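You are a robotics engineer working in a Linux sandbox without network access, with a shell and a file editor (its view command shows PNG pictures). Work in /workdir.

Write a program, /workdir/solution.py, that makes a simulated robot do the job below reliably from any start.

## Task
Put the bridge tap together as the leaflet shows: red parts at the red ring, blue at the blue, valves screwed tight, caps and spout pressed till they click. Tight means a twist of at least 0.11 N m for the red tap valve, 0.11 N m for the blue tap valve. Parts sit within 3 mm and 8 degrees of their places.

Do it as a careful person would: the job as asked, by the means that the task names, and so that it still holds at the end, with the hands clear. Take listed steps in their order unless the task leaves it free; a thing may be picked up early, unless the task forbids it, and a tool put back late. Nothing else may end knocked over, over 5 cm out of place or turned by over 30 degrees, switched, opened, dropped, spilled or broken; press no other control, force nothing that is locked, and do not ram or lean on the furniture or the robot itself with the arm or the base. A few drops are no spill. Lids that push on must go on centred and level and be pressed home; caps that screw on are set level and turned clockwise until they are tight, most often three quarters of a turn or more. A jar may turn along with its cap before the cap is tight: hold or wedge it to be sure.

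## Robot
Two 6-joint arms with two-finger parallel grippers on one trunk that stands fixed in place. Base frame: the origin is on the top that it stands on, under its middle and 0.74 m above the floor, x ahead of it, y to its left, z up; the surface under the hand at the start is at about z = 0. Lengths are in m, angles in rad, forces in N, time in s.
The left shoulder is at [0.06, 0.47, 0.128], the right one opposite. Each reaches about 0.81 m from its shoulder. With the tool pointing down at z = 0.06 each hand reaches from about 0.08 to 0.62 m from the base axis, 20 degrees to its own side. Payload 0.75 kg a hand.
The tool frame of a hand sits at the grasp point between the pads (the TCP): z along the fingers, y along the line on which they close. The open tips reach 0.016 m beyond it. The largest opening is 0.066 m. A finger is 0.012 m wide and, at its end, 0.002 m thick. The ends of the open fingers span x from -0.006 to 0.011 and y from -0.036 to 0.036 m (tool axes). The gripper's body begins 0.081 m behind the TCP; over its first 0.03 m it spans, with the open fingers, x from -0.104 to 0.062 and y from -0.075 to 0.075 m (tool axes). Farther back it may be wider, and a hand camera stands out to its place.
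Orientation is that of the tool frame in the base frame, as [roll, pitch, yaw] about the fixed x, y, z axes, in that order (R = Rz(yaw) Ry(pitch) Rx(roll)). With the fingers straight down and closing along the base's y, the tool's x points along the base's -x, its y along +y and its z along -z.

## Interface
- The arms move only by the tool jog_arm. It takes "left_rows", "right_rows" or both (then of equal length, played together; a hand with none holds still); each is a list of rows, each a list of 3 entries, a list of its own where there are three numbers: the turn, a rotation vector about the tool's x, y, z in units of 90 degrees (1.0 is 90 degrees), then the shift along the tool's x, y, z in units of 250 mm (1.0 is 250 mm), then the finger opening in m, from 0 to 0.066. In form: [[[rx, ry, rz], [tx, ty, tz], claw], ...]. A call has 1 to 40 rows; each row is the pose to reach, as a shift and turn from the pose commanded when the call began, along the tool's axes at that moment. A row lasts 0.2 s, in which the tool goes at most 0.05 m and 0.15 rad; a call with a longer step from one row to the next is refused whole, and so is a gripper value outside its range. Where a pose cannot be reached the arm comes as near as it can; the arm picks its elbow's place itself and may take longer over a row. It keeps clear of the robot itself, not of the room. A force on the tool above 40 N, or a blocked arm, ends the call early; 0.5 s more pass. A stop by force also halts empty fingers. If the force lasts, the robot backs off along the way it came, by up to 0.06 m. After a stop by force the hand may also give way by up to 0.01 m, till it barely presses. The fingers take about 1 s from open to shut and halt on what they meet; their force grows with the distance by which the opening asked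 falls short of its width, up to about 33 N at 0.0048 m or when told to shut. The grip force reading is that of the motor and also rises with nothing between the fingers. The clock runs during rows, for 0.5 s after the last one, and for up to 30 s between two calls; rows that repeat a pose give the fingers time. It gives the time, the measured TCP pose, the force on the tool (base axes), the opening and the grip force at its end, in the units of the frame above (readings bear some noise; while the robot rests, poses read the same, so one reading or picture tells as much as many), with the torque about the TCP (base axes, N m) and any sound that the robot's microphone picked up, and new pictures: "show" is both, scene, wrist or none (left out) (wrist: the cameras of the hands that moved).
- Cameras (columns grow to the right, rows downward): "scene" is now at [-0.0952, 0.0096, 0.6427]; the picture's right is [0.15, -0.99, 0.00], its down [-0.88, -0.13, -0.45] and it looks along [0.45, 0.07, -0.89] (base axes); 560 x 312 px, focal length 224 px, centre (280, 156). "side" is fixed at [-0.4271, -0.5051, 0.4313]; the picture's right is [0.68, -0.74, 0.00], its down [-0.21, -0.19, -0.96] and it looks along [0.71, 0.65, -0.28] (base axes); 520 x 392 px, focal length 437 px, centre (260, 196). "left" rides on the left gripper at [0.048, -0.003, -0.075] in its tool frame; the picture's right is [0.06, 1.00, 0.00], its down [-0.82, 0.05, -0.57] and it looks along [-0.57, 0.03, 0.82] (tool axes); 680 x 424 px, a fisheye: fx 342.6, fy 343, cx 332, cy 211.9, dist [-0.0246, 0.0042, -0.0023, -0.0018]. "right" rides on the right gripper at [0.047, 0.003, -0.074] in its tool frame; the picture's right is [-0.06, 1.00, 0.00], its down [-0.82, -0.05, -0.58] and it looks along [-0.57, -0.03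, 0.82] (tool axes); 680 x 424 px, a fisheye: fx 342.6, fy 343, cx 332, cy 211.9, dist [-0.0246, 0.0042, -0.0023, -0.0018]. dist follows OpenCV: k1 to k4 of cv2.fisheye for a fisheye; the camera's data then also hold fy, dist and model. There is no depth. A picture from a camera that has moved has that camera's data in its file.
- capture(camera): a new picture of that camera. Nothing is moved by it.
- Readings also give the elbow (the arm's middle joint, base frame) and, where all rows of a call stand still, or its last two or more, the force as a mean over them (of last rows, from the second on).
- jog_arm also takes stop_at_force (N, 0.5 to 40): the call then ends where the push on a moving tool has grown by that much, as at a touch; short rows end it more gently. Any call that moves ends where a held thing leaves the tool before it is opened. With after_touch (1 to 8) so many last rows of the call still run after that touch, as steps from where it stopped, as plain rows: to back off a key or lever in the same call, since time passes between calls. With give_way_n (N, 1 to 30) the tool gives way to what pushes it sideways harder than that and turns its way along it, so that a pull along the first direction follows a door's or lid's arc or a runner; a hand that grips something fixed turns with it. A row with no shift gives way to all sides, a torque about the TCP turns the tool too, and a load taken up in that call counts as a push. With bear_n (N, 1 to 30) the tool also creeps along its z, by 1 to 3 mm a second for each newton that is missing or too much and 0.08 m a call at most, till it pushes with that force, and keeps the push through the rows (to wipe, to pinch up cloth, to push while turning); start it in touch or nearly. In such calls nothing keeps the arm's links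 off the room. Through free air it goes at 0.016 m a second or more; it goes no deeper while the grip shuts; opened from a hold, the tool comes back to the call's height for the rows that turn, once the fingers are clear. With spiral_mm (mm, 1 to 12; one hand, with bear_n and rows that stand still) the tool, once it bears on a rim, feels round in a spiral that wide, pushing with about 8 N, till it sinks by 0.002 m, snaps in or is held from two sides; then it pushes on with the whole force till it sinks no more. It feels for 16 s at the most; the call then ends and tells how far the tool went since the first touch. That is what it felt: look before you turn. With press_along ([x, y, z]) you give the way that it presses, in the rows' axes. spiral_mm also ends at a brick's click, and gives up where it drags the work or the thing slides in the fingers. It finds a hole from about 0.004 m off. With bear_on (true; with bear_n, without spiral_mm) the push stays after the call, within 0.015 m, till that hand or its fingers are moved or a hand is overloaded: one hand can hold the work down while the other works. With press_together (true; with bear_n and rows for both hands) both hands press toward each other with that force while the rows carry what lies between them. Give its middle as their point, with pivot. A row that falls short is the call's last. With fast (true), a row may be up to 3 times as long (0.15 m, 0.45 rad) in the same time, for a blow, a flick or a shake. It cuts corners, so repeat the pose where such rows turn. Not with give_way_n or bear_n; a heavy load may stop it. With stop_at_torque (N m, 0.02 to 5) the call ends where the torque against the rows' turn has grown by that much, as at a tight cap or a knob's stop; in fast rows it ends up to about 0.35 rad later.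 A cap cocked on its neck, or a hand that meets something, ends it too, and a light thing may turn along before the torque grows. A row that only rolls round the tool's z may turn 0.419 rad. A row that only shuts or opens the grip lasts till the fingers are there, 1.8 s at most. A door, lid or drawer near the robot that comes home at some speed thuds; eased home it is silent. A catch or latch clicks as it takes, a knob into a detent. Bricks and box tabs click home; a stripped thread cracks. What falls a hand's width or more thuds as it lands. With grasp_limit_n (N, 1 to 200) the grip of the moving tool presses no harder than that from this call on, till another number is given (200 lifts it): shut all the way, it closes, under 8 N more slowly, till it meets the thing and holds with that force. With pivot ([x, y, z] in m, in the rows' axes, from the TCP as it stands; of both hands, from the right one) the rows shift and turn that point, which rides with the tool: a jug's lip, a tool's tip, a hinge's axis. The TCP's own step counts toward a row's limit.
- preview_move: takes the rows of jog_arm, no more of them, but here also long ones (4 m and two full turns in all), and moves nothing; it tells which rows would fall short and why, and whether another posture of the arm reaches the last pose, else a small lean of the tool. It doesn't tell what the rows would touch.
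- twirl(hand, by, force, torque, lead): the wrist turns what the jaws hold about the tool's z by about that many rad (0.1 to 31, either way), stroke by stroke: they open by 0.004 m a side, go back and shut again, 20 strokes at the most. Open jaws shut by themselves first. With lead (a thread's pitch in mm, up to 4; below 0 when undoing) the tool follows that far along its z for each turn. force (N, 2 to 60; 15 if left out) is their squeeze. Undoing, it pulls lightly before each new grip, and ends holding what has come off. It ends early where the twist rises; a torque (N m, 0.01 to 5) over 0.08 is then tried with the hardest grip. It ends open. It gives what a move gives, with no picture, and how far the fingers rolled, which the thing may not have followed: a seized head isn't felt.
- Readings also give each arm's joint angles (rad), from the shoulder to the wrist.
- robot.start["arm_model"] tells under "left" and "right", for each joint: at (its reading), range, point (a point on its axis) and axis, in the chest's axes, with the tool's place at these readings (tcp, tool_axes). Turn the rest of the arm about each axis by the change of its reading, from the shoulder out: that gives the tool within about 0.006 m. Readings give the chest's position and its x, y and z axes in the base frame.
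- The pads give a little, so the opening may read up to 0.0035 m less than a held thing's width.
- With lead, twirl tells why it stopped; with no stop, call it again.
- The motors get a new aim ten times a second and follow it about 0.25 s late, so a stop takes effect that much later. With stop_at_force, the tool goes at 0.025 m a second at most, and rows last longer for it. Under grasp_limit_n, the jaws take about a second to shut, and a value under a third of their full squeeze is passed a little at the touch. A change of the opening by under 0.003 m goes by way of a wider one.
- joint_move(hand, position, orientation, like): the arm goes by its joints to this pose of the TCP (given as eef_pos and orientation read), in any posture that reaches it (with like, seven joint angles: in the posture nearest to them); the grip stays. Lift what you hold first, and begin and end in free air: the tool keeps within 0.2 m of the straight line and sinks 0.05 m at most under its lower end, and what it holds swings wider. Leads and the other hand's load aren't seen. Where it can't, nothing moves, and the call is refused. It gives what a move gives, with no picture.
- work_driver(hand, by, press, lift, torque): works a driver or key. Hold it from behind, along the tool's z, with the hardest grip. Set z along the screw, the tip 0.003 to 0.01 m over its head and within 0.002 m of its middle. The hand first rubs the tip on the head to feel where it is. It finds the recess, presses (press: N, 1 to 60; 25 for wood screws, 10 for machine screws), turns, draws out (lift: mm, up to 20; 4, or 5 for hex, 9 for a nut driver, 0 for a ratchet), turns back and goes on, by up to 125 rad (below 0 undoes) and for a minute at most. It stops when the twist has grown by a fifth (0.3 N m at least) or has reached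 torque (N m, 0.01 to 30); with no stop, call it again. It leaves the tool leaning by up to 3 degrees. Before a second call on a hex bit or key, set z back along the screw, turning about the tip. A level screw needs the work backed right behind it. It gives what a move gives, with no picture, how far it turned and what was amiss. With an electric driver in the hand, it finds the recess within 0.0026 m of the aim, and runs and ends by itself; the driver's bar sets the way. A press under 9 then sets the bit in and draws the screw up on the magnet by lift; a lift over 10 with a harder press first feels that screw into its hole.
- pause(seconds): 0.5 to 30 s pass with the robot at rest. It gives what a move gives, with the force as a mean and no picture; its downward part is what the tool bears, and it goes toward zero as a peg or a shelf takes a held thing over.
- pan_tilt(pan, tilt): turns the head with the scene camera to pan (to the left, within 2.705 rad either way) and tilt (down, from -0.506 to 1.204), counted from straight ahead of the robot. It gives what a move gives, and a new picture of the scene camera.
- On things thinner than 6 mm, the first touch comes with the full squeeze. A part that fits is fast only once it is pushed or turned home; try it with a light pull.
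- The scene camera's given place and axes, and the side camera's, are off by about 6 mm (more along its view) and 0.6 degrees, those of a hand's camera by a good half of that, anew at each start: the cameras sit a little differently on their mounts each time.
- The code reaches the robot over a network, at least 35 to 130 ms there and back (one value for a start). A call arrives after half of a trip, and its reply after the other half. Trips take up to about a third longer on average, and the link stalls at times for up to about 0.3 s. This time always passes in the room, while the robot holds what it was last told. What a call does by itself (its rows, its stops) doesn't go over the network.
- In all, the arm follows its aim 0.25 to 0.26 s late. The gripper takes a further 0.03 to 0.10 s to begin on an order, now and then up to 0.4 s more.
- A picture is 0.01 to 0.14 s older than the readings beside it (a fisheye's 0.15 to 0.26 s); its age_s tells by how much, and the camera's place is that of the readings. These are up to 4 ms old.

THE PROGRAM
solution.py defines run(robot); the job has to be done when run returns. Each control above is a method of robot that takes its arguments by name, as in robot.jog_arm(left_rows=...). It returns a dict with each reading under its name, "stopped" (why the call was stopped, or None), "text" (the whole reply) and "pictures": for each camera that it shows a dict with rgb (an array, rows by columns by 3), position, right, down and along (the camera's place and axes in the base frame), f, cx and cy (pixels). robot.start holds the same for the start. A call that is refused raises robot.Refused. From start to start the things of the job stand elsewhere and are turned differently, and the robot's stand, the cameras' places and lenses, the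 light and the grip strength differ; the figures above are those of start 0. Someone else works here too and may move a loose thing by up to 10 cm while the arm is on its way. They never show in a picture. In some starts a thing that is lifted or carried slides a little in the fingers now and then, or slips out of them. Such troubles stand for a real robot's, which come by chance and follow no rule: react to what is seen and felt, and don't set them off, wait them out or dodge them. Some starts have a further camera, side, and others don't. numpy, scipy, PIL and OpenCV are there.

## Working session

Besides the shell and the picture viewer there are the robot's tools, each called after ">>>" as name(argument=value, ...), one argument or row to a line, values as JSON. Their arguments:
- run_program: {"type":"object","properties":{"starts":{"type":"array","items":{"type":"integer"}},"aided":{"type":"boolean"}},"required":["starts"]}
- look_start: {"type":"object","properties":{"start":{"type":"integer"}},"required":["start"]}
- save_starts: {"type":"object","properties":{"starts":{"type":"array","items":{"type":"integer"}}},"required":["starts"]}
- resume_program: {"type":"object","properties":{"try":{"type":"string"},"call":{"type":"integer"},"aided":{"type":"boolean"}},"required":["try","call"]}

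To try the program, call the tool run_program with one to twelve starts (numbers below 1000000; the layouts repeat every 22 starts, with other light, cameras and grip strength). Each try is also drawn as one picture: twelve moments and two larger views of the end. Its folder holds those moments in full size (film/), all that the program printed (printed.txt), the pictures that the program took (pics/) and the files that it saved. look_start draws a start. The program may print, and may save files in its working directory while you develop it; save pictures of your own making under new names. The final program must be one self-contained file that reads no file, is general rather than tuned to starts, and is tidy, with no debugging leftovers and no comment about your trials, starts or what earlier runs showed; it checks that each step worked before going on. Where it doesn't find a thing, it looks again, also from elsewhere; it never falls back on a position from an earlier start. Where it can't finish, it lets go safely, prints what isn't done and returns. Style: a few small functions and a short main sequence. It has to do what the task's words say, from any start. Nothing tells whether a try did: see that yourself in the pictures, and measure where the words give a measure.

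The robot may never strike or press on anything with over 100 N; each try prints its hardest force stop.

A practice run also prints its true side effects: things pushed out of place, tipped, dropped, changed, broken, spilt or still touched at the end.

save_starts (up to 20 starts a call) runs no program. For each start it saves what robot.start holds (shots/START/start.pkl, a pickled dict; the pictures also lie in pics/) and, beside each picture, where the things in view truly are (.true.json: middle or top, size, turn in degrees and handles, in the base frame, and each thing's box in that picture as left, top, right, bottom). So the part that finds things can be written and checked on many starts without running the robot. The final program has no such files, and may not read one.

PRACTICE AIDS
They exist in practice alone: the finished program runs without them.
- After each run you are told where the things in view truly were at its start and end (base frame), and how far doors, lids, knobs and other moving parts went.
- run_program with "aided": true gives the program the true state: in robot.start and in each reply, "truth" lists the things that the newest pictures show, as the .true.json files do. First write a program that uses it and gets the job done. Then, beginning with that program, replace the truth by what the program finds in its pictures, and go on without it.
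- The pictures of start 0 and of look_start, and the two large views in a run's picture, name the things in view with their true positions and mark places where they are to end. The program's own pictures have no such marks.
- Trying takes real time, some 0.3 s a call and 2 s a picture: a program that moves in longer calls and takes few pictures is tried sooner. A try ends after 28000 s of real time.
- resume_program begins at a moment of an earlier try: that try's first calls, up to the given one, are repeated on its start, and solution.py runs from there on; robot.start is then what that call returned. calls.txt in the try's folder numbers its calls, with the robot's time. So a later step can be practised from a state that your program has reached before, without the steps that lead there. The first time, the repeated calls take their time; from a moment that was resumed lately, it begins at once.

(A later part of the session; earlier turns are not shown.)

>>> run_program(
  starts=[98,106,109,88,89,91,97,102,103,105,107,108],
  aided=true,
)

```text
start 98: the program ran to its end; ended at 1460 s after 619 calls; force stops 0; side effects: none; picture: runs/032_start98/film.png
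truly, at the start (base frame, m): bridge tap body middle [0.276, -0.027, 0.047], turned -26.0 degrees; valve shroud middle [0.064, 0.259, 0.013], turned 87.0 degrees; cross head middle [0.399, 0.159, 0.019], turned -34.0 degrees; valve shroud middle [0.267, 0.356, 0.022], turned 174.0 degrees; cross head middle [0.223, 0.164, 0.019], turned 96.0 degrees; red tap valve middle [0.367, 0.309, 0.052], turned 48.0 degrees; red index cap middle [0.303, -0.187, 0.008], turned 23.0 degrees; blue tap valve middle [0.462, 0.282, 0.05], turned -161.0 degrees; blue index cap middle [0.433, -0.337, 0.017], turned -137.0 degrees; swan neck spout middle [0.351, -0.412, 0.102], turned -93.0 degrees; bridge tap parts board middle [0.325, 0.275, 0.021], turned -90.0 degrees; bridge tap leaflet middle [0.603, -0.028, 0.133], turned -89.0 degrees; bridge tap parts board middle [0.311, -0.37, 0.05], turned -93.0 degrees
truly, at the end (base frame, m): bridge tap body middle [0.275, -0.028, 0.047], turned -28.0 degrees; valve shroud middle [0.342, -0.064, 0.099], turned -111.0 degrees; cross head middle [0.209, 0.006, 0.122], turned 153.0 degrees; valve shroud middle [0.209, 0.006, 0.099], turned 102.0 degrees; cross head middle [0.342, -0.063, 0.122], turned -119.0 degrees; red tap valve middle [0.209, 0.007, 0.099], turned -12.0 degrees; red index cap middle [0.209, 0.007, 0.14], turned 27.0 degrees; blue tap valve middle [0.342, -0.063, 0.099], turned -168.0 degrees; blue index cap middle [0.342, -0.063, 0.14], turned -87.0 degrees; swan neck spout middle [0.251, -0.076, 0.157], turned -27.0 degrees; bridge tap parts board middle [0.311, -0.371, 0.05], turned -93.0 degrees; bridge tap parts board middle [0.325, 0.275, 0.021], turned -90.0 degrees; brown spares box left lid wing middle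 [0.439, -0.709, 0.002], turned to 0.0 degrees (shut 90.0, open 0.0); brown spares box tuck flap middle [0.56, -0.618, 0.002], turned to -0.0 degrees (shut 90.0, open 0.0)
truly, parts that move: brown spares box left lid wing turns from 90 (shut) to 0 (open) degrees: 0 at the start, 0 to 0 on the way, 0 at the end; brown spares box tuck flap turns from 90 (shut) to 0 (open) degrees: -0 at the start, -0 to -0 on the way, -0 at the end; brown spares box lid turns from 90 (shut) to 0 (open) degrees: -0 at the start, -0 to -0 on the way, -0 at the end; brown spares box left back ear turns from 90 (shut) to 0 (open) degrees: 0 at the start, 0 to 0 on the way, 0 at the end
#317 Trouble: the cross head can't be put on as it is held.
#346 Trouble: the cross head can't be put on as it is held.
#377 Trouble: the cross head can't be put on as it is held.
#620 The tap is together.

start 106: the program ran to its end; ended at 1120 s after 460 calls; force stops 0; side effects: none; picture: runs/032_start106/film.png
truly, at the start (base frame, m): bridge tap body middle [0.258, -0.009, 0.047], turned -156.0 degrees; valve shroud middle [0.317, 0.165, 0.013], turned 71.0 degrees; cross head middle [0.243, 0.489, 0.01], turned 53.0 degrees; valve shroud middle [0.132, 0.191, 0.013], turned 126.0 degrees; cross head middle [0.237, 0.167, 0.01], turned -10.0 degrees; red tap valve middle [0.366, 0.316, 0.05], turned 89.0 degrees; red index cap middle [0.259, -0.206, 0.017], turned -145.0 degrees; blue tap valve middle [0.458, 0.298, 0.05], turned -67.0 degrees; blue index cap middle [0.371, -0.184, 0.017], turned 100.0 degrees; swan neck spout middle [0.355, -0.328, 0.102], turned -88.0 degrees; bridge tap parts board middle [0.325, 0.325, 0.021], turned -90.0 degrees; bridge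 tap parts board middle [0.312, -0.29, 0.05], turned -88.0 degrees; bridge tap leaflet middle [0.609, 0.094, 0.133], turned -94.0 degrees
truly, at the end (base frame, m): bridge tap body middle [0.257, -0.013, 0.047], turned -155.0 degrees; valve shroud middle [0.325, 0.019, 0.099], turned 102.0 degrees; cross head middle [0.325, 0.019, 0.122], turned 113.0 degrees; valve shroud middle [0.19, -0.046, 0.099], turned 121.0 degrees; cross head middle [0.189, -0.045, 0.122], turned -64.0 degrees; red tap valve middle [0.325, 0.019, 0.099], turned 55.0 degrees; red index cap middle [0.325, 0.019, 0.14], turned -120.0 degrees; blue tap valve middle [0.189, -0.046, 0.099], turned -139.0 degrees; blue index cap middle [0.189, -0.046, 0.14], turned 141.0 degrees; swan neck spout middle [0.236, 0.036, 0.157], turned -156.0 degrees; bridge tap parts board middle [0.325, 0.325, 0.021], turned -90.0 degrees; bridge tap parts board middle [0.312, -0.289, 0.05], turned -88.0 degrees; brown spares box left lid wing middle [0.439, -0.659, 0.002], turned to 0.0 degrees (shut 90.0, open 0.0); brown spares box tuck flap middle [0.56, -0.568, 0.002], turned to -0.0 degrees (shut 90.0, open 0.0); brown spares box left back ear middle [0.425, -0.758, 0.002], turned to 0.0 degrees (shut 90.0, open 0.0); brown spares box lid middle [0.56, -0.661, 0.002], turned to -0.0 degrees (shut 90.0, open 0.0)
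truly, parts that move: brown spares box left lid wing turns from 90 (shut) to 0 (open) degrees: 0 at the start, 0 to 0 on the way, 0 at the end; brown spares box tuck flap turns from 90 (shut) to 0 (open) degrees: -0 at the start, -0 to -0 on the way, -0 at the end; brown spares box left back ear turns from 90 (shut) to 0 (open) degrees: 0 at the start, 0 to 0 on the way, 0 at the end; brown spares box lid turns from 90 (shut) to 0 (open) degrees: -0 at the start, -0 to -0 on the way, -0 at the end
#217 Trouble: the shroud is no longer where it was.
#461 The tap is together.

start 109: the program ran to its end; ended at 1069 s after 469 calls; force stops 0; side effects: none; picture: runs/032_start109/film.png
truly, at the start (base frame, m): bridge tap body middle [0.249, -0.028, 0.047], turned 80.0 degrees; valve shroud middle [0.406, 0.064, 0.013], turned 141.0 degrees; cross head middle [0.333, 0.428, 0.01], turned 37.0 degrees; valve shroud middle [0.05, 0.191, 0.013], turned -130.0 degrees; cross head middle [0.202, 0.376, 0.019], turned 87.0 degrees; red tap valve middle [0.452, 0.325, 0.05], turned -67.0 degrees; red index cap middle [0.168, -0.219, 0.017], turned -37.0 degrees; blue tap valve middle [0.425, 0.127, 0.041], turned 119.0 degrees; blue index cap middle [0.319, -0.224, 0.017], turned 57.0 degrees; swan neck spout middle [0.327, -0.36, 0.102], turned -89.0 degrees; bridge tap parts board middle [0.325, 0.275, 0.021], turned -90.0 degrees; bridge tap leaflet middle [0.588, -0.089, 0.133], turned -96.0 degrees; bridge tap parts board middle [0.285, -0.321, 0.05], turned -89.0 degrees
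truly, at the end (base frame, m): bridge tap body middle [0.247, -0.032, 0.047], turned 79.0 degrees; valve shroud middle [0.232, -0.106, 0.099], turned 91.0 degrees; cross head middle [0.262, 0.041, 0.122], turned -12.0 degrees; valve shroud middle [0.262, 0.042, 0.099], turned -110.0 degrees; cross head middle [0.232, -0.105, 0.122], turned -102.0 degrees; red tap valve middle [0.232, -0.105, 0.099], turned -138.0 degrees; red index cap middle [0.232, -0.105, 0.14], turned -48.0 degrees; blue tap valve middle [0.262, 0.042, 0.099], turned 138.0 degrees; blue index cap middle [0.262, 0.042, 0.14], turned 46.0 degrees; swan neck spout middle [0.3, -0.039, 0.157], turned 82.0 degrees; bridge tap parts board middle [0.285, -0.32, 0.05], turned -89.0 degrees; bridge tap parts board middle [0.325, 0.275, 0.021], turned -90.0 degrees; brown spares box left lid wing middle [0.439, -0.709, 0.002], turned to 0.0 degrees (shut 90.0, open 0.0); brown spares box tuck flap middle [0.56, -0.618, 0.002], turned to -0.0 degrees (shut 90.0, open 0.0)
truly, parts that move: brown spares box left lid wing turns from 90 (shut) to 0 (open) degrees: 0 at the start, 0 to 0 on the way, 0 at the end; brown spares box tuck flap turns from 90 (shut) to 0 (open) degrees: -0 at the start, -0 to -0 on the way, -0 at the end; brown spares box lid turns from 90 (shut) to 0 (open) degrees: -0 at the start, -0 to -0 on the way, -0 at the end
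#470 The tap is together.

start 88: the program ran to its end; ended at 1186 s after 518 calls; force stops 0; side effects: none; picture: runs/032_start88/film.png
truly, at the start (base frame, m): bridge tap body middle [0.146, 0.053, 0.047], turned -87.0 degrees; valve shroud middle [0.224, 0.405, 0.022], turned -171.0 degrees; cross head middle [0.395, 0.165, 0.01], turned -121.0 degrees; valve shroud middle [0.309, 0.101, 0.013], turned 78.0 degrees; cross head middle [0.239, 0.546, 0.01], turned 67.0 degrees; red tap valve middle [0.463, 0.338, 0.05], turned 130.0 degrees; red index cap middle [0.273, -0.093, 0.008], turned 113.0 degrees; blue tap valve middle [0.324, 0.258, 0.05], turned 72.0 degrees; blue index cap middle [0.346, -0.204, 0.017], turned 106.0 degrees; swan neck spout middle [0.325, -0.292, 0.102], turned -87.0 degrees; bridge tap parts board middle [0.325, 0.375, 0.021], turned -90.0 degrees; bridge tap parts board middle [0.281, -0.254, 0.05], turned -87.0 degrees; bridge tap leaflet middle [0.607, 0.0, 0.133], turned -90.0 degrees
truly, at the end (base frame, m): bridge tap body middle [0.145, 0.051, 0.047], turned -87.0 degrees; valve shroud middle [0.14, 0.126, 0.099], turned -153.0 degrees; cross head middle [0.149, -0.024, 0.122], turned -87.0 degrees; valve shroud middle [0.148, -0.025, 0.099], turned 70.0 degrees; cross head middle [0.141, 0.126, 0.122], turned 4.0 degrees; red tap valve middle [0.141, 0.126, 0.099], turned 132.0 degrees; red index cap middle [0.141, 0.126, 0.14], turned 101.0 degrees; blue tap valve middle [0.149, -0.024, 0.099], turned 59.0 degrees; blue index cap middle [0.149, -0.024, 0.14], turned -175.0 degrees; swan neck spout middle [0.092, 0.047, 0.157], turned -86.0 degrees; bridge tap parts board middle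 [0.325, 0.375, 0.021], turned -90.0 degrees; brown spares box left lid wing middle [0.439, -0.609, 0.002], turned to 0.0 degrees (shut 90.0, open 0.0); bridge tap parts board middle [0.281, -0.254, 0.05], turned -87.0 degrees; brown spares box tuck flap middle [0.56, -0.518, 0.002], turned to -0.0 degrees (shut 90.0, open 0.0); brown spares box left back ear middle [0.425, -0.708, 0.002], turned to 0.0 degrees (shut 90.0, open 0.0); brown spares box lid middle [0.56, -0.611, 0.002], turned to -0.0 degrees (shut 90.0, open 0.0)
truly, parts that move: brown spares box left lid wing turns from 90 (shut) to 0 (open) degrees: 0 at the start, 0 to 0 on the way, 0 at the end; brown spares box tuck flap turns from 90 (shut) to 0 (open) degrees: -0 at the start, -0 to -0 on the way, -0 at the end; brown spares box left back ear turns from 90 (shut) to 0 (open) degrees: 0 at the start, 0 to 0 on the way, 0 at the end; brown spares box lid turns from 90 (shut) to 0 (open) degrees: -0 at the start, -0 to -0 on the way, -0 at the end
#519 The tap is together.

start 89: the program ran to its end; ended at 1104 s after 498 calls; force stops 0; side effects: none; picture: runs/032_start89/film.png
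truly, at the start (base frame, m): bridge tap body middle [0.284, -0.045, 0.047], turned -171.0 degrees; valve shroud middle [0.19, 0.162, 0.022], turned 102.0 degrees; cross head middle [0.143, 0.286, 0.01], turned 166.0 degrees; valve shroud middle [0.314, 0.445, 0.013], turned 138.0 degrees; cross head middle [0.486, 0.315, 0.011], turned 35.0 degrees; red tap valve middle [0.329, 0.217, 0.05], turned -141.0 degrees; red index cap middle [0.291, -0.3, 0.017], turned -66.0 degrees; blue tap valve middle [0.331, 0.158, 0.05], turned -176.0 degrees; blue index cap middle [0.422, -0.313, 0.017], turned -176.0 degrees; swan neck spout middle [0.332, -0.372, 0.102], turned -102.0 degrees; bridge tap parts board middle [0.325, 0.275, 0.021], turned -90.0 degrees; bridge tap parts board middle [0.299, -0.324, 0.05], turned -102.0 degrees; bridge tap leaflet middle [0.623, -0.093, 0.133], turned -88.0 degrees
truly, at the end (base frame, m): bridge tap body middle [0.282, -0.048, 0.047], turned -169.0 degrees; valve shroud middle [0.208, -0.063, 0.099], turned 98.0 degrees; cross head middle [0.356, -0.035, 0.122], turned 100.0 degrees; valve shroud middle [0.356, -0.035, 0.099], turned 109.0 degrees; cross head middle [0.208, -0.062, 0.122], turned 10.0 degrees; red tap valve middle [0.356, -0.035, 0.099], turned -157.0 degrees; red index cap middle [0.356, -0.035, 0.14], turned 61.0 degrees; blue tap valve middle [0.208, -0.062, 0.099], turned -152.0 degrees; blue index cap middle [0.208, -0.062, 0.14], turned 134.0 degrees; swan neck spout middle [0.274, 0.004, 0.157], turned -171.0 degrees; bridge tap parts board middle [0.299, -0.324, 0.05], turned -102.0 degrees; bridge tap parts board middle [0.325, 0.275, 0.021], turned -90.0 degrees; brown spares box left lid wing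 middle [0.439, -0.709, 0.002], turned to 0.0 degrees (shut 90.0, open 0.0); brown spares box tuck flap middle [0.56, -0.618, 0.002], turned to -0.0 degrees (shut 90.0, open 0.0)
truly, parts that move: brown spares box left lid wing turns from 90 (shut) to 0 (open) degrees: 0 at the start, 0 to 0 on the way, 0 at the end; brown spares box tuck flap turns from 90 (shut) to 0 (open) degrees: -0 at the start, -0 to -0 on the way, -0 at the end; brown spares box lid turns from 90 (shut) to 0 (open) degrees: -0 at the start, -0 to -0 on the way, -0 at the end
#499 The tap is together.

start 91: the program ran to its end; ended at 1396 s after 579 calls; force stops 0; side effects: none; picture: runs/032_start91/film.png
truly, at the start (base frame, m): bridge tap body middle [0.274, 0.048, 0.047], turned -2.0 degrees; valve shroud middle [0.411, 0.17, 0.013], turned 93.0 degrees; cross head middle [0.332, 0.358, 0.019], turned -30.0 degrees; valve shroud middle [0.299, 0.179, 0.013], turned 154.0 degrees; cross head middle [0.137, 0.203, 0.01], turned 50.0 degrees; red tap valve middle [0.501, 0.413, 0.041], turned 144.0 degrees; red index cap middle [0.168, -0.145, 0.017], turned -165.0 degrees; blue tap valve middle [0.372, 0.276, 0.053], turned -99.0 degrees; blue index cap middle [0.467, -0.109, 0.008], turned 167.0 degrees; swan neck spout middle [0.292, -0.262, 0.102], turned -84.0 degrees; bridge tap parts board middle [0.325, 0.375, 0.021], turned -90.0 degrees; bridge tap parts board middle [0.246, -0.227, 0.05], turned -84.0 degrees; bridge tap leaflet middle [0.623, 0.064, 0.133], turned -93.0 degrees
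truly, at the end (base frame, m): bridge tap body middle [0.273, 0.051, 0.047], turned -3.0 degrees; valve shroud middle [0.199, 0.054, 0.099], turned 90.0 degrees; cross head middle [0.198, 0.055, 0.122], turned -3.0 degrees; valve shroud middle [0.348, 0.046, 0.099], turned 153.0 degrees; cross head middle [0.348, 0.046, 0.122], turned 87.0 degrees; red tap valve middle [0.198, 0.055, 0.099], turned 143.0 degrees; red index cap middle [0.198, 0.055, 0.14], turned 139.0 degrees; blue tap valve middle [0.348, 0.046, 0.099], turned -30.0 degrees; blue index cap middle [0.348, 0.046, 0.14], turned 149.0 degrees; swan neck spout middle [0.273, -0.003, 0.157], turned 0.0 degrees; bridge tap parts board middle [0.325, 0.375, 0.021], turned -90.0 degrees; brown spares box left lid wing middle [0.439, -0.609, 0.002], turned to 0.0 degrees (shut 90.0, open 0.0); bridge tap parts board middle [0.246, -0.227, 0.05], turned -84.0 degrees; brown spares box tuck flap middle [0.56, -0.518, 0.002], turned to -0.0 degrees (shut 90.0, open 0.0); brown spares box left back ear middle [0.425, -0.708, 0.002], turned to 0.0 degrees (shut 90.0, open 0.0); brown spares box lid middle [0.56, -0.611, 0.002], turned to -0.0 degrees (shut 90.0, open 0.0)
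truly, parts that move: brown spares box left lid wing turns from 90 (shut) to 0 (open) degrees: 0 at the start, 0 to 0 on the way, 0 at the end; brown spares box tuck flap turns from 90 (shut) to 0 (open) degrees: -0 at the start, -0 to -0 on the way, -0 at the end; brown spares box left back ear turns from 90 (shut) to 0 (open) degrees: 0 at the start, 0 to 0 on the way, 0 at the end; brown spares box lid turns from 90 (shut) to 0 (open) degrees: -0 at the start, -0 to -0 on the way, -0 at the end
#486 Trouble: the spout has left the fingers.
#580 The tap is together.

start 97: the program ran to its end; ended at 1615 s after 672 calls; force stops 0; side effects: none; picture: runs/032_start97/film.png
truly, at the start (base frame, m): bridge tap body middle [0.224, -0.026, 0.047], turned -149.0 degrees; valve shroud middle [0.483, 0.245, 0.02], turned -129.0 degrees; cross head middle [0.277, 0.396, 0.019], turned 54.0 degrees; valve shroud middle [0.066, 0.278, 0.013], turned -131.0 degrees; cross head middle [0.198, 0.184, 0.019], turned 138.0 degrees; red tap valve middle [0.444, 0.321, 0.05], turned 1.0 degrees; red index cap middle [0.268, -0.203, 0.008], turned 33.0 degrees; blue tap valve middle [0.369, 0.242, 0.053], turned 20.0 degrees; blue index cap middle [0.447, -0.314, 0.017], turned 106.0 degrees; swan neck spout middle [0.385, -0.42, 0.102], turned -88.0 degrees; bridge tap parts board middle [0.325, 0.275, 0.021], turned -90.0 degrees; bridge tap leaflet middle [0.615, -0.019, 0.133], turned -92.0 degrees; bridge tap parts board middle [0.342, -0.382, 0.05], turned -88.0 degrees
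truly, at the end (base frame, m): bridge tap body middle [0.216, -0.015, 0.047], turned -154.0 degrees; valve shroud middle [0.283, 0.017, 0.099], turned -152.0 degrees; cross head middle [0.282, 0.018, 0.122], turned 26.0 degrees; valve shroud middle [0.148, -0.048, 0.099], turned 15.0 degrees; cross head middle [0.148, -0.048, 0.122], turned 118.0 degrees; red tap valve middle [0.283, 0.018, 0.099], turned -78.0 degrees; red index cap middle [0.283, 0.018, 0.14], turned 58.0 degrees; blue tap valve middle [0.148, -0.048, 0.099], turned -48.0 degrees; blue index cap middle [0.148, -0.048, 0.14], turned 72.0 degrees; swan neck spout middle [0.188, 0.034, 0.156], turned -151.0 degrees; bridge tap parts board middle [0.342, -0.382, 0.05], turned -88.0 degrees; bridge tap parts board middle [0.325, 0.275, 0.021], turned -90.0 degrees; brown spares box left lid wing middle [0.439, -0.709, 0.002], turned to 0.0 degrees (shut 90.0, open 0.0); brown spares box tuck flap middle [0.56, -0.618, 0.002], turned to -0.0 degrees (shut 90.0, open 0.0); brown spares box lid middle [0.56, -0.711, 0.002], turned to -0.0 degrees (shut 90.0, open 0.0)
truly, parts that move: brown spares box left lid wing turns from 90 (shut) to 0 (open) degrees: 0 at the start, 0 to 0 on the way, 0 at the end; brown spares box tuck flap turns from 90 (shut) to 0 (open) degrees: -0 at the start, -0 to -0 on the way, -0 at the end; brown spares box lid turns from 90 (shut) to 0 (open) degrees: -0 at the start, -0 to -0 on the way, -0 at the end
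#487 Trouble: the fingers did not close well on the cross head.
#517 Trouble: the cross head is no longer where it was.
#673 The tap is together.

start 102: the program ran to its end; ended at 1168 s after 493 calls; force stops 0; side effects: none; picture: runs/032_start102/film.png
truly, at the start (base frame, m): bridge tap body middle [0.236, 0.09, 0.047], turned 173.0 degrees; valve shroud middle [0.287, 0.503, 0.022], turned 86.0 degrees; cross head middle [0.35, 0.361, 0.019], turned 3.0 degrees; valve shroud middle [0.42, 0.243, 0.013], turned 146.0 degrees; cross head middle [0.536, 0.536, 0.01], turned 14.0 degrees; red tap valve middle [0.339, 0.482, 0.05], turned 101.0 degrees; red index cap middle [0.252, -0.151, 0.017], turned 104.0 degrees; blue tap valve middle [0.443, 0.39, 0.05], turned -94.0 degrees; blue index cap middle [0.277, -0.108, 0.017], turned -153.0 degrees; swan neck spout middle [0.308, -0.231, 0.102], turned -88.0 degrees; bridge tap parts board middle [0.265, -0.193, 0.05], turned -88.0 degrees; bridge tap parts board middle [0.325, 0.425, 0.021], turned -90.0 degrees; bridge tap leaflet middle [0.619, 0.069, 0.133], turned -80.0 degrees
truly, at the end (base frame, m): bridge tap body middle [0.236, 0.093, 0.047], turned 173.0 degrees; valve shroud middle [0.161, 0.101, 0.099], turned 79.0 degrees; cross head middle [0.31, 0.083, 0.122], turned -98.0 degrees; valve shroud middle [0.311, 0.083, 0.099], turned 153.0 degrees; cross head middle [0.161, 0.102, 0.122], turned -7.0 degrees; red tap valve middle [0.31, 0.084, 0.099], turned 88.0 degrees; red index cap middle [0.31, 0.084, 0.14], turned 127.0 degrees; blue tap valve middle [0.161, 0.102, 0.099], turned -112.0 degrees; blue index cap middle [0.161, 0.102, 0.14], turned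 -146.0 degrees; swan neck spout middle [0.242, 0.146, 0.157], turned 173.0 degrees; bridge tap parts board middle [0.325, 0.425, 0.021], turned -90.0 degrees; brown spares box left lid wing middle [0.439, -0.559, 0.002], turned to 0.0 degrees (shut 90.0, open 0.0); brown spares box left back ear middle [0.425, -0.658, 0.002], turned to 0.0 degrees (shut 90.0, open 0.0); brown spares box tuck flap middle [0.56, -0.468, 0.002], turned to -0.0 degrees (shut 90.0, open 0.0); bridge tap parts board middle [0.265, -0.193, 0.05], turned -88.0 degrees; blue hinge carton middle [0.23, -0.73, 0.01], turned 86.0 degrees
truly, parts that move: brown spares box left lid wing turns from 90 (shut) to 0 (open) degrees: 0 at the start, 0 to 0 on the way, 0 at the end; brown spares box left back ear turns from 90 (shut) to 0 (open) degrees: 0 at the start, 0 to 0 on the way, 0 at the end; brown spares box tuck flap turns from 90 (shut) to 0 (open) degrees: -0 at the start, -0 to -0 on the way, -0 at the end; brown spares box lid turns from 90 (shut) to 0 (open) degrees: -0 at the start, -0 to -0 on the way, -0 at the end
#494 The tap is together.

start 103: the program ran to its end; ended at 1179 s after 512 calls; force stops 0; side effects: none; picture: runs/032_start103/film.png
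truly, at the start (base frame, m): bridge tap body middle [0.249, 0.109, 0.047], turned -91.0 degrees; valve shroud middle [0.101, 0.342, 0.013], turned 37.0 degrees; cross head middle [0.21, 0.504, 0.019], turned 134.0 degrees; valve shroud middle [0.31, 0.307, 0.022], turned -48.0 degrees; cross head middle [0.18, 0.308, 0.019], turned 4.0 degrees; red tap valve middle [0.545, 0.496, 0.011], turned -102.0 degrees; red index cap middle [0.208, -0.098, 0.017], turned -67.0 degrees; blue tap valve middle [0.395, 0.28, 0.041], turned 38.0 degrees; blue index cap middle [0.341, -0.227, 0.017], turned -159.0 degrees; swan neck spout middle [0.326, -0.27, 0.102], turned -99.0 degrees; brown spares box left lid wing middle [0.439, -0.559, 0.002], turned to 0.0 degrees (shut 90.0, open 0.0); bridge tap parts board middle [0.325, 0.425, 0.021], turned -90.0 degrees; brown spares box tuck flap middle [0.56, -0.468, 0.002], turned to -0.0 degrees (shut 90.0, open 0.0); brown spares box lid middle [0.56, -0.561, 0.002], turned to -0.0 degrees (shut 90.0, open 0.0); brown spares box left back ear middle [0.425, -0.658, 0.002], turned to 0.0 degrees (shut 90.0, open 0.0); brown spares box back wall middle [0.56, -0.657, 0.002], turned to -0.0 degrees (shut 90.0, open 0.0)
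truly, at the end (base frame, m): bridge tap body middle [0.248, 0.109, 0.047], turned -91.0 degrees; valve shroud middle [0.249, 0.185, 0.099], turned 34.0 degrees; cross head middle [0.25, 0.184, 0.122], turned 90.0 degrees; valve shroud middle [0.246, 0.033, 0.099], turned -64.0 degrees; cross head middle [0.246, 0.034, 0.122], turned -1.0 degrees; red tap valve middle [0.249, 0.184, 0.099], turned 148.0 degrees; red index cap middle [0.249, 0.184, 0.14], turned -23.0 degrees; blue tap valve middle [0.246, 0.034, 0.099], turned 33.0 degrees; blue index cap middle [0.246, 0.034, 0.14], turned -26.0 degrees; swan neck spout middle [0.194, 0.111, 0.157], turned -92.0 degrees; bridge tap parts board middle [0.325, 0.425, 0.021], turned -90.0 degrees; brown spares box left lid wing middle [0.439, -0.559, 0.002], turned to 0.0 degrees (shut 90.0, open 0.0); brown spares box left back ear middle [0.425, -0.658, 0.002], turned to 0.0 degrees (shut 90.0, open 0.0); bridge tap parts board middle [0.292, -0.224, 0.05], turned -99.0 degrees; brown spares box tuck flap middle [0.56, -0.468, 0.002], turned to -0.0 degrees (shut 90.0, open 0.0); blue hinge carton middle [0.23, -0.73, 0.01], turned 86.0 degrees
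truly, parts that move: brown spares box left lid wing turns from 90 (shut) to 0 (open) degrees: 0 at the start, 0 to 0 on the way, 0 at the end; brown spares box tuck flap turns from 90 (shut) to 0 (open) degrees: -0 at the start, -0 to -0 on the way, -0 at the end; brown spares box lid turns from 90 (shut) to 0 (open) degrees: -0 at the start, -0 to -0 on the way, -0 at the end; brown spares box left back ear turns from 90 (shut) to 0 (open) degrees: 0 at the start, 0 to 0 on the way, 0 at the end; brown spares box back wall turns from 90 (shut) to 0 (open) degrees: -0 at the start, -0 to -0 on the way, -0 at the end; brown spares box right lid wing turns from 90 (shut) to 0 (open) degrees: 0 at the start, 0 to 0 on the way, 0 at the end
#513 The tap is together.

start 105: the program ran to its end; ended at 1725 s after 712 calls; force stops 0; side effects: none; picture: runs/032_start105/film.png
truly, at the start (base frame, m): bridge tap body middle [0.189, 0.203, 0.047], turned -157.0 degrees; valve shroud middle [0.522, 0.528, 0.013], turned 64.0 degrees; cross head middle [0.18, 0.586, 0.019], turned 24.0 degrees; valve shroud middle [0.441, 0.109, 0.013], turned 150.0 degrees; cross head middle [0.276, 0.54, 0.019], turned 155.0 degrees; red tap valve middle [0.438, 0.508, 0.05], turned 166.0 degrees; red index cap middle [0.202, -0.114, 0.017], turned -11.0 degrees; blue tap valve middle [0.484, 0.443, 0.041], turned -112.0 degrees; blue index cap middle [0.305, -0.037, 0.017], turned 60.0 degrees; swan neck spout middle [0.349, -0.169, 0.102], turned -82.0 degrees; brown spares box left lid wing middle [0.439, -0.509, 0.002], turned to 0.0 degrees (shut 90.0, open 0.0); brown spares box left back ear middle [0.425, -0.608, 0.002], turned to 0.0 degrees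 (shut 90.0, open 0.0); brown spares box lid middle [0.56, -0.511, 0.002], turned to -0.0 degrees (shut 90.0, open 0.0); brown spares box tuck flap middle [0.56, -0.418, 0.002], turned to -0.0 degrees (shut 90.0, open 0.0); brown spares box back wall middle [0.56, -0.607, 0.002], turned to -0.0 degrees (shut 90.0, open 0.0); brown spares box left wall top middle [0.385, -0.705, 0.002], turned to 0.0 degrees (shut 90.0, open 0.0)
truly, at the end (base frame, m): bridge tap body middle [0.187, 0.207, 0.047], turned -158.0 degrees; valve shroud middle [0.118, 0.178, 0.099], turned 42.0 degrees; cross head middle [0.257, 0.235, 0.122], turned 21.0 degrees; valve shroud middle [0.256, 0.234, 0.099], turned 161.0 degrees; cross head middle [0.118, 0.178, 0.122], turned 112.0 degrees; red tap valve middle [0.257, 0.235, 0.099], turned 143.0 degrees; red index cap middle [0.257, 0.235, 0.14], turned -35.0 degrees; blue tap valve middle [0.118, 0.179, 0.099], turned -127.0 degrees; blue index cap middle [0.118, 0.179, 0.14], turned 24.0 degrees; swan neck spout middle [0.169, 0.262, 0.163], turned -158.0 degrees; bridge tap parts board middle [0.316, 0.485, 0.021], turned -89.0 degrees; brown spares box left lid wing middle [0.439, -0.509, 0.002], turned to 0.0 degrees (shut 90.0, open 0.0); brown spares box left back ear middle [0.425, -0.608, 0.002], turned to 0.0 degrees (shut 90.0, open 0.0); blue hinge carton middle [0.23, -0.68, 0.01], turned 86.0 degrees; brown spares box left inner wall middle [0.351, -0.705, 0.002], turned to 0.0 degrees (shut 90.0, open 0.0); brown spares box left wall top middle [0.385, -0.705, 0.002], turned to 0.0 degrees (shut 90.0, open 0.0)
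truly, parts that move: brown spares box left lid wing turns from 90 (shut) to 0 (open) degrees: 0 at the start, 0 to 0 on the way, 0 at the end; brown spares box left back ear turns from 90 (shut) to 0 (open) degrees: 0 at the start, 0 to 0 on the way, 0 at the end; brown spares box lid turns from 90 (shut) to 0 (open) degrees: -0 at the start, -0 to -0 on the way, -0 at the end; brown spares box tuck flap turns from 90 (shut) to 0 (open) degrees: -0 at the start, -0 to -0 on the way, -0 at the end; brown spares box back wall turns from 90 (shut) to 0 (open) degrees: -0 at the start, -0 to -0 on the way, -0 at the end; brown spares box left wall top turns from 90 (shut) to 0 (open) degrees: 0 at the start, 0 to 0 on the way, 0 at the end; brown spares box left inner wall turns from 90 (shut) to 0 (open) degrees: 0 at the start, 0 to 0 on the way, 0 at the end; brown spares box right lid wing turns from 90 (shut) to 0 (open) degrees: 0 at the start, 0 to 0 on the way, 0 at the end
#487 Trouble: no loose cross head is in sight.
#713 The tap is together.

start 107: the program ran to its end; ended at 1191 s after 521 calls; force stops 0; side effects: none; picture: runs/032_start107/film.png
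truly, at the start (base frame, m): bridge tap body middle [0.244, 0.063, 0.047], turned -33.0 degrees; valve shroud middle [0.346, 0.377, 0.022], turned 76.0 degrees; cross head middle [0.251, 0.477, 0.019], turned 130.0 degrees; valve shroud middle [0.49, 0.448, 0.018], turned -55.0 degrees; cross head middle [0.094, 0.321, 0.01], turned 112.0 degrees; red tap valve middle [0.462, 0.375, 0.05], turned 104.0 degrees; red index cap middle [0.266, -0.139, 0.017], turned 151.0 degrees; blue tap valve middle [0.449, 0.26, 0.05], turned 158.0 degrees; blue index cap middle [0.478, -0.218, 0.009], turned -57.0 degrees; swan neck spout middle [0.336, -0.27, 0.102], turned -90.0 degrees; brown spares box left lid wing middle [0.439, -0.609, 0.002], turned to 0.0 degrees (shut 90.0, open 0.0); brown spares box tuck flap middle [0.56, -0.518, 0.002], turned to -0.0 degrees (shut 90.0, open 0.0); bridge tap parts board middle [0.325, 0.375, 0.021], turned -90.0 degrees; brown spares box lid middle [0.56, -0.611, 0.002], turned to -0.0 degrees (shut 90.0, open 0.0); brown spares box left back ear middle [0.425, -0.708, 0.002], turned to 0.0 degrees (shut 90.0, open 0.0); bridge tap parts board middle [0.295, -0.23, 0.05], turned -90.0 degrees
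truly, at the end (base frame, m): bridge tap body middle [0.244, 0.066, 0.047], turned -32.0 degrees; valve shroud middle [0.181, 0.106, 0.099], turned 71.0 degrees; cross head middle [0.307, 0.026, 0.122], turned 147.0 degrees; valve shroud middle [0.307, 0.025, 0.099], turned -86.0 degrees; cross head middle [0.181, 0.106, 0.122], turned 58.0 degrees; red tap valve middle [0.18, 0.107, 0.099], turned 85.0 degrees; red index cap middle [0.18, 0.107, 0.14], turned 134.0 degrees; blue tap valve middle [0.307, 0.026, 0.099], turned 148.0 degrees; blue index cap middle [0.307, 0.026, 0.14], turned -95.0 degrees; swan neck spout middle [0.215, 0.021, 0.157], turned -32.0 degrees; bridge tap parts board middle [0.325, 0.375, 0.021], turned -90.0 degrees; brown spares box left lid wing middle [0.439, -0.609, 0.002], turned to 0.0 degrees (shut 90.0, open 0.0); bridge tap parts board middle [0.295, -0.23, 0.05], turned -90.0 degrees; brown spares box tuck flap middle [0.56, -0.518, 0.002], turned to -0.0 degrees (shut 90.0, open 0.0); brown spares box left back ear middle [0.425, -0.708, 0.002], turned to 0.0 degrees (shut 90.0, open 0.0); brown spares box lid middle [0.56, -0.611, 0.002], turned to -0.0 degrees (shut 90.0, open 0.0)
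truly, parts that move: brown spares box left lid wing turns from 90 (shut) to 0 (open) degrees: 0 at the start, 0 to 0 on the way, 0 at the end; brown spares box tuck flap turns from 90 (shut) to 0 (open) degrees: -0 at the start, -0 to -0 on the way, -0 at the end; brown spares box lid turns from 90 (shut) to 0 (open) degrees: -0 at the start, -0 to -0 on the way, -0 at the end; brown spares box left back ear turns from 90 (shut) to 0 (open) degrees: 0 at the start, 0 to 0 on the way, 0 at the end
#522 The tap is together.

start 108: the program ran to its end; ended at 1084 s after 464 calls; force stops 0; side effects: none; picture: runs/032_start108/film.png
truly, at the start (base frame, m): bridge tap body middle [0.23, -0.033, 0.047], turned 176.0 degrees; valve shroud middle [0.205, 0.357, 0.022], turned 130.0 degrees; cross head middle [0.087, 0.331, 0.01], turned 119.0 degrees; valve shroud middle [0.26, 0.106, 0.013], turned -108.0 degrees; cross head middle [0.163, 0.115, 0.01], turned -155.0 degrees; red tap valve middle [0.306, 0.424, 0.05], turned -77.0 degrees; red index cap middle [0.174, -0.2, 0.017], turned -33.0 degrees; blue tap valve middle [0.318, 0.275, 0.052], turned -16.0 degrees; blue index cap middle [0.412, -0.111, 0.008], turned -116.0 degrees; swan neck spout middle [0.304, -0.337, 0.102], turned -92.0 degrees; bridge tap parts board middle [0.275, 0.325, 0.021], turned -90.0 degrees; bridge tap parts board middle [0.264, -0.295, 0.05], turned -92.0 degrees; bridge tap leaflet middle [0.577, -0.015, 0.133], turned -84.0 degrees
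truly, at the end (base frame, m): bridge tap body middle [0.23, -0.033, 0.047], turned 176.0 degrees; valve shroud middle [0.305, -0.038, 0.099], turned -20.0 degrees; cross head middle [0.305, -0.038, 0.122], turned -94.0 degrees; valve shroud middle [0.156, -0.029, 0.099], turned -97.0 degrees; cross head middle [0.155, -0.029, 0.122], turned -93.0 degrees; red tap valve middle [0.305, -0.038, 0.099], turned -140.0 degrees; red index cap middle [0.305, -0.038, 0.14], turned -67.0 degrees; blue tap valve middle [0.155, -0.028, 0.099], turned -67.0 degrees; blue index cap middle [0.155, -0.028, 0.14], turned -135.0 degrees; swan neck spout middle [0.233, 0.02, 0.157], turned 177.0 degrees; bridge tap parts board middle [0.275, 0.325, 0.021], turned -90.0 degrees; bridge tap parts board middle [0.264, -0.295, 0.05], turned -92.0 degrees; brown spares box left lid wing middle [0.389, -0.659, 0.002], turned to 0.0 degrees (shut 90.0, open 0.0); brown spares box tuck flap middle [0.51, -0.568, 0.002], turned to -0.0 degrees (shut 90.0, open 0.0); brown spares box lid middle [0.51, -0.661, 0.002], turned to -0.0 degrees (shut 90.0, open 0.0); brown spares box left back ear middle [0.375, -0.758, 0.002], turned to 0.0 degrees (shut 90.0, open 0.0)
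truly, parts that move: brown spares box left lid wing turns from 90 (shut) to 0 (open) degrees: 0 at the start, 0 to 0 on the way, 0 at the end; brown spares box tuck flap turns from 90 (shut) to 0 (open) degrees: -0 at the start, -0 to -0 on the way, -0 at the end; brown spares box lid turns from 90 (shut) to 0 (open) degrees: -0 at the start, -0 to -0 on the way, -0 at the end; brown spares box left back ear turns from 90 (shut) to 0 (open) degrees: 0 at the start, 0 to 0 on the way, 0 at the end
#465 The tap is together.
```

```bash
cd /workdir/tools; python3 sm.py 032 | cut -c1-700
```

```text
## 032_start102
 | bva@6 SURVEYeeeeeeeeeeTpsm | rva@156 Tpsm | bsh@238 Tpm | rsh@267 Tpm | bhe@297 Tpm | rhe@326 Tpm | bca@356 Tpm | rca@380 Tpppm | msp@424 TpwwwmADJTm | bhe@484 m | rhe@488 m <The tap is together.>  <cpu 186> 
## 032_start103
 | bva@6 SURVEYeeeeeeeeeeeeTpsm | rva@163 Tppppsm | bsh@268 Tpm | rsh@299 Tpm | bhe@329 Tpm | rhe@358 Tppm | bca@396 Tpm | rca@421 Tpm | msp@446 TpwwwmADJTm | bhe@503 m | rhe@507 m <The tap is together.>  <cpu 178> 
## 032_start105
 | bva@6 SURVEYeeeeeeeeeTpsm | rva@142 Tpsm | bsh@223 Tpm | rsh@253 Tpppppppm | bhe@346 Tpm | rhe@376 SURVEYeAROUNDeeeeeeeee <Trouble: no loose cross head is in s> SURVEYe | rhe@497 Tppm | bca@535 Tpppppm | rca@598 Tpppm | msp@642 TpwwwmADJTm | bhe@703 m | rhe@707 m <The tap is together.>  <cpu 287> 
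## 032_start106
 | bva@6 SURVEYeeeeeeeeTpsm | rva@143 Tpsm | bsh@214 T <shroud is no longer where it was.> SURVEYe | bsh@224 Tpm | rsh@254 Tpm | bhe@283 Tpm | rhe@313 Tpm | bca@344 Tpm | rca@368 Tpm | msp@393 TpwwwmADJTm | bhe@451 m | rhe@455 m <The tap is together.>  <cpu 186> 
## 032_start107
 | bva@6 SURVEYeeeeeeeeeeTpsmsm | rva@180 Tpsm | bsh@264 Tpm | rsh@295 Tpm | bhe@325 Tpm | rhe@354 Tpm | bca@384 TDOWNeTpm | rca@429 Tpm | msp@454 TpwwwmADJTm | bhe@512 m | rhe@516 m <The tap is together.>  <cpu 191> 
## 032_start108
 | bva@6 SURVEYeeeeeeeeTpsm | rva@143 Tpsm | bsh@219 Tpm | rsh@250 Tppm | bhe@291 Tpm | rhe@320 Tpm | bca@350 Tpm | rca@374 Tpm | msp@398 TpwwwmADJTm | bhe@455 m | rhe@459 m <The tap is together.>  <cpu 170> 
## 032_start109
 | bva@6 SURVEYeeeeeeeeTpsm | rva@137 Tpsm | bsh@212 Tpm | rsh@244 Tpm | bhe@275 Tpm | rhe@304 TDOWNeTpm | bca@356 Tpm | rca@381 Tpm | msp@404 TpwwwmADJTm | bhe@460 m | rhe@464 m <The tap is together.>  <cpu 152> 
## 032_start88
 | bva@6 SURVEYeeeeeeeeeTpsm | rva@149 Tpsm | bsh@225 Tpm | rsh@255 Tpm | bhe@285 Tpppppm | rhe@353 Tpm | bca@382 Tpm | rca@407 Tpppm | msp@451 TpwwwmADJTm | bhe@509 m | rhe@513 m <The tap is together.>  <cpu 169> 
## 032_start89
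 | bva@6 SURVEYeeeeeeeeTpsm | rva@138 Tpsm | bsh@224 Tpm | rsh@255 Tpm | bhe@286 Tpppm | rhe@341 Tppm | bca@383 Tpm | rca@407 Tpm | msp@431 TpwwwmADJTm | bhe@489 m | rhe@493 m <The tap is together.>  <cpu 154> 
## 032_start91
 | bva@6 SURVEYeeeeeeeeAROUNDeeeeeeeeeeTpsm | rva@240 Tpsm | bsh@310 Tpm | rsh@341 Tpm | bhe@372 Tpm | rhe@402 Tpm | bca@431 Tpm | rca@455 Tpm | msp@479 T{#485  the held thing left the too} <spout has left the fingers.> SURVEYeee | msp@507 TpwwwmADJTm | bhe@570 m | rhe@574 m <The tap is together.>  <cpu 223> 
## 032_start97
 | bva@6 SURVEYeeeeeeeeeeTpsm | rva@160 Tpsm | bsh@238 Tppm | rsh@276 Tpm | bhe@306 Tpm | rhe@336 Tpm | bca@366 Tpm | rca@391 Tpm | msp@415 TpwwwmADJT{body#462 [-7.  9. -5.]}m | bhe@477 mADJT <fingers did not close well on the cr> SURVEY{#497 pop} | bhe@513 T <cross head is no longer where it was> SURVEY | bhe@520 SURVEYAROUNDeeeeeeeeeeeeeeeeeeem | rhe@667 m <The tap is together.>  <cpu 274> 
## 032_start98
 | bva@6 SURVEYeeeeeeeeeeeTpsm | rva@168 Tpsm | bsh@249 Tpm | rsh@279 Tpm | bhe@309 T <cross head can't be put on as it is > DOWNeSURVEYee | bhe@338 T <cross head can't be put on as it is > DOWNeSURVEYee | bhe@369 T <cross head can't be put on as it is > DOWNeSURVEYee | bhe@402 TDOWNeTpm | rhe@455 Tppm | bca@496 Tppm | rca@531 Tpm | msp@555 TpwwwmADJTm | bhe@610 m | rhe@614 m <The tap is together.>  <cpu 247> 
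```

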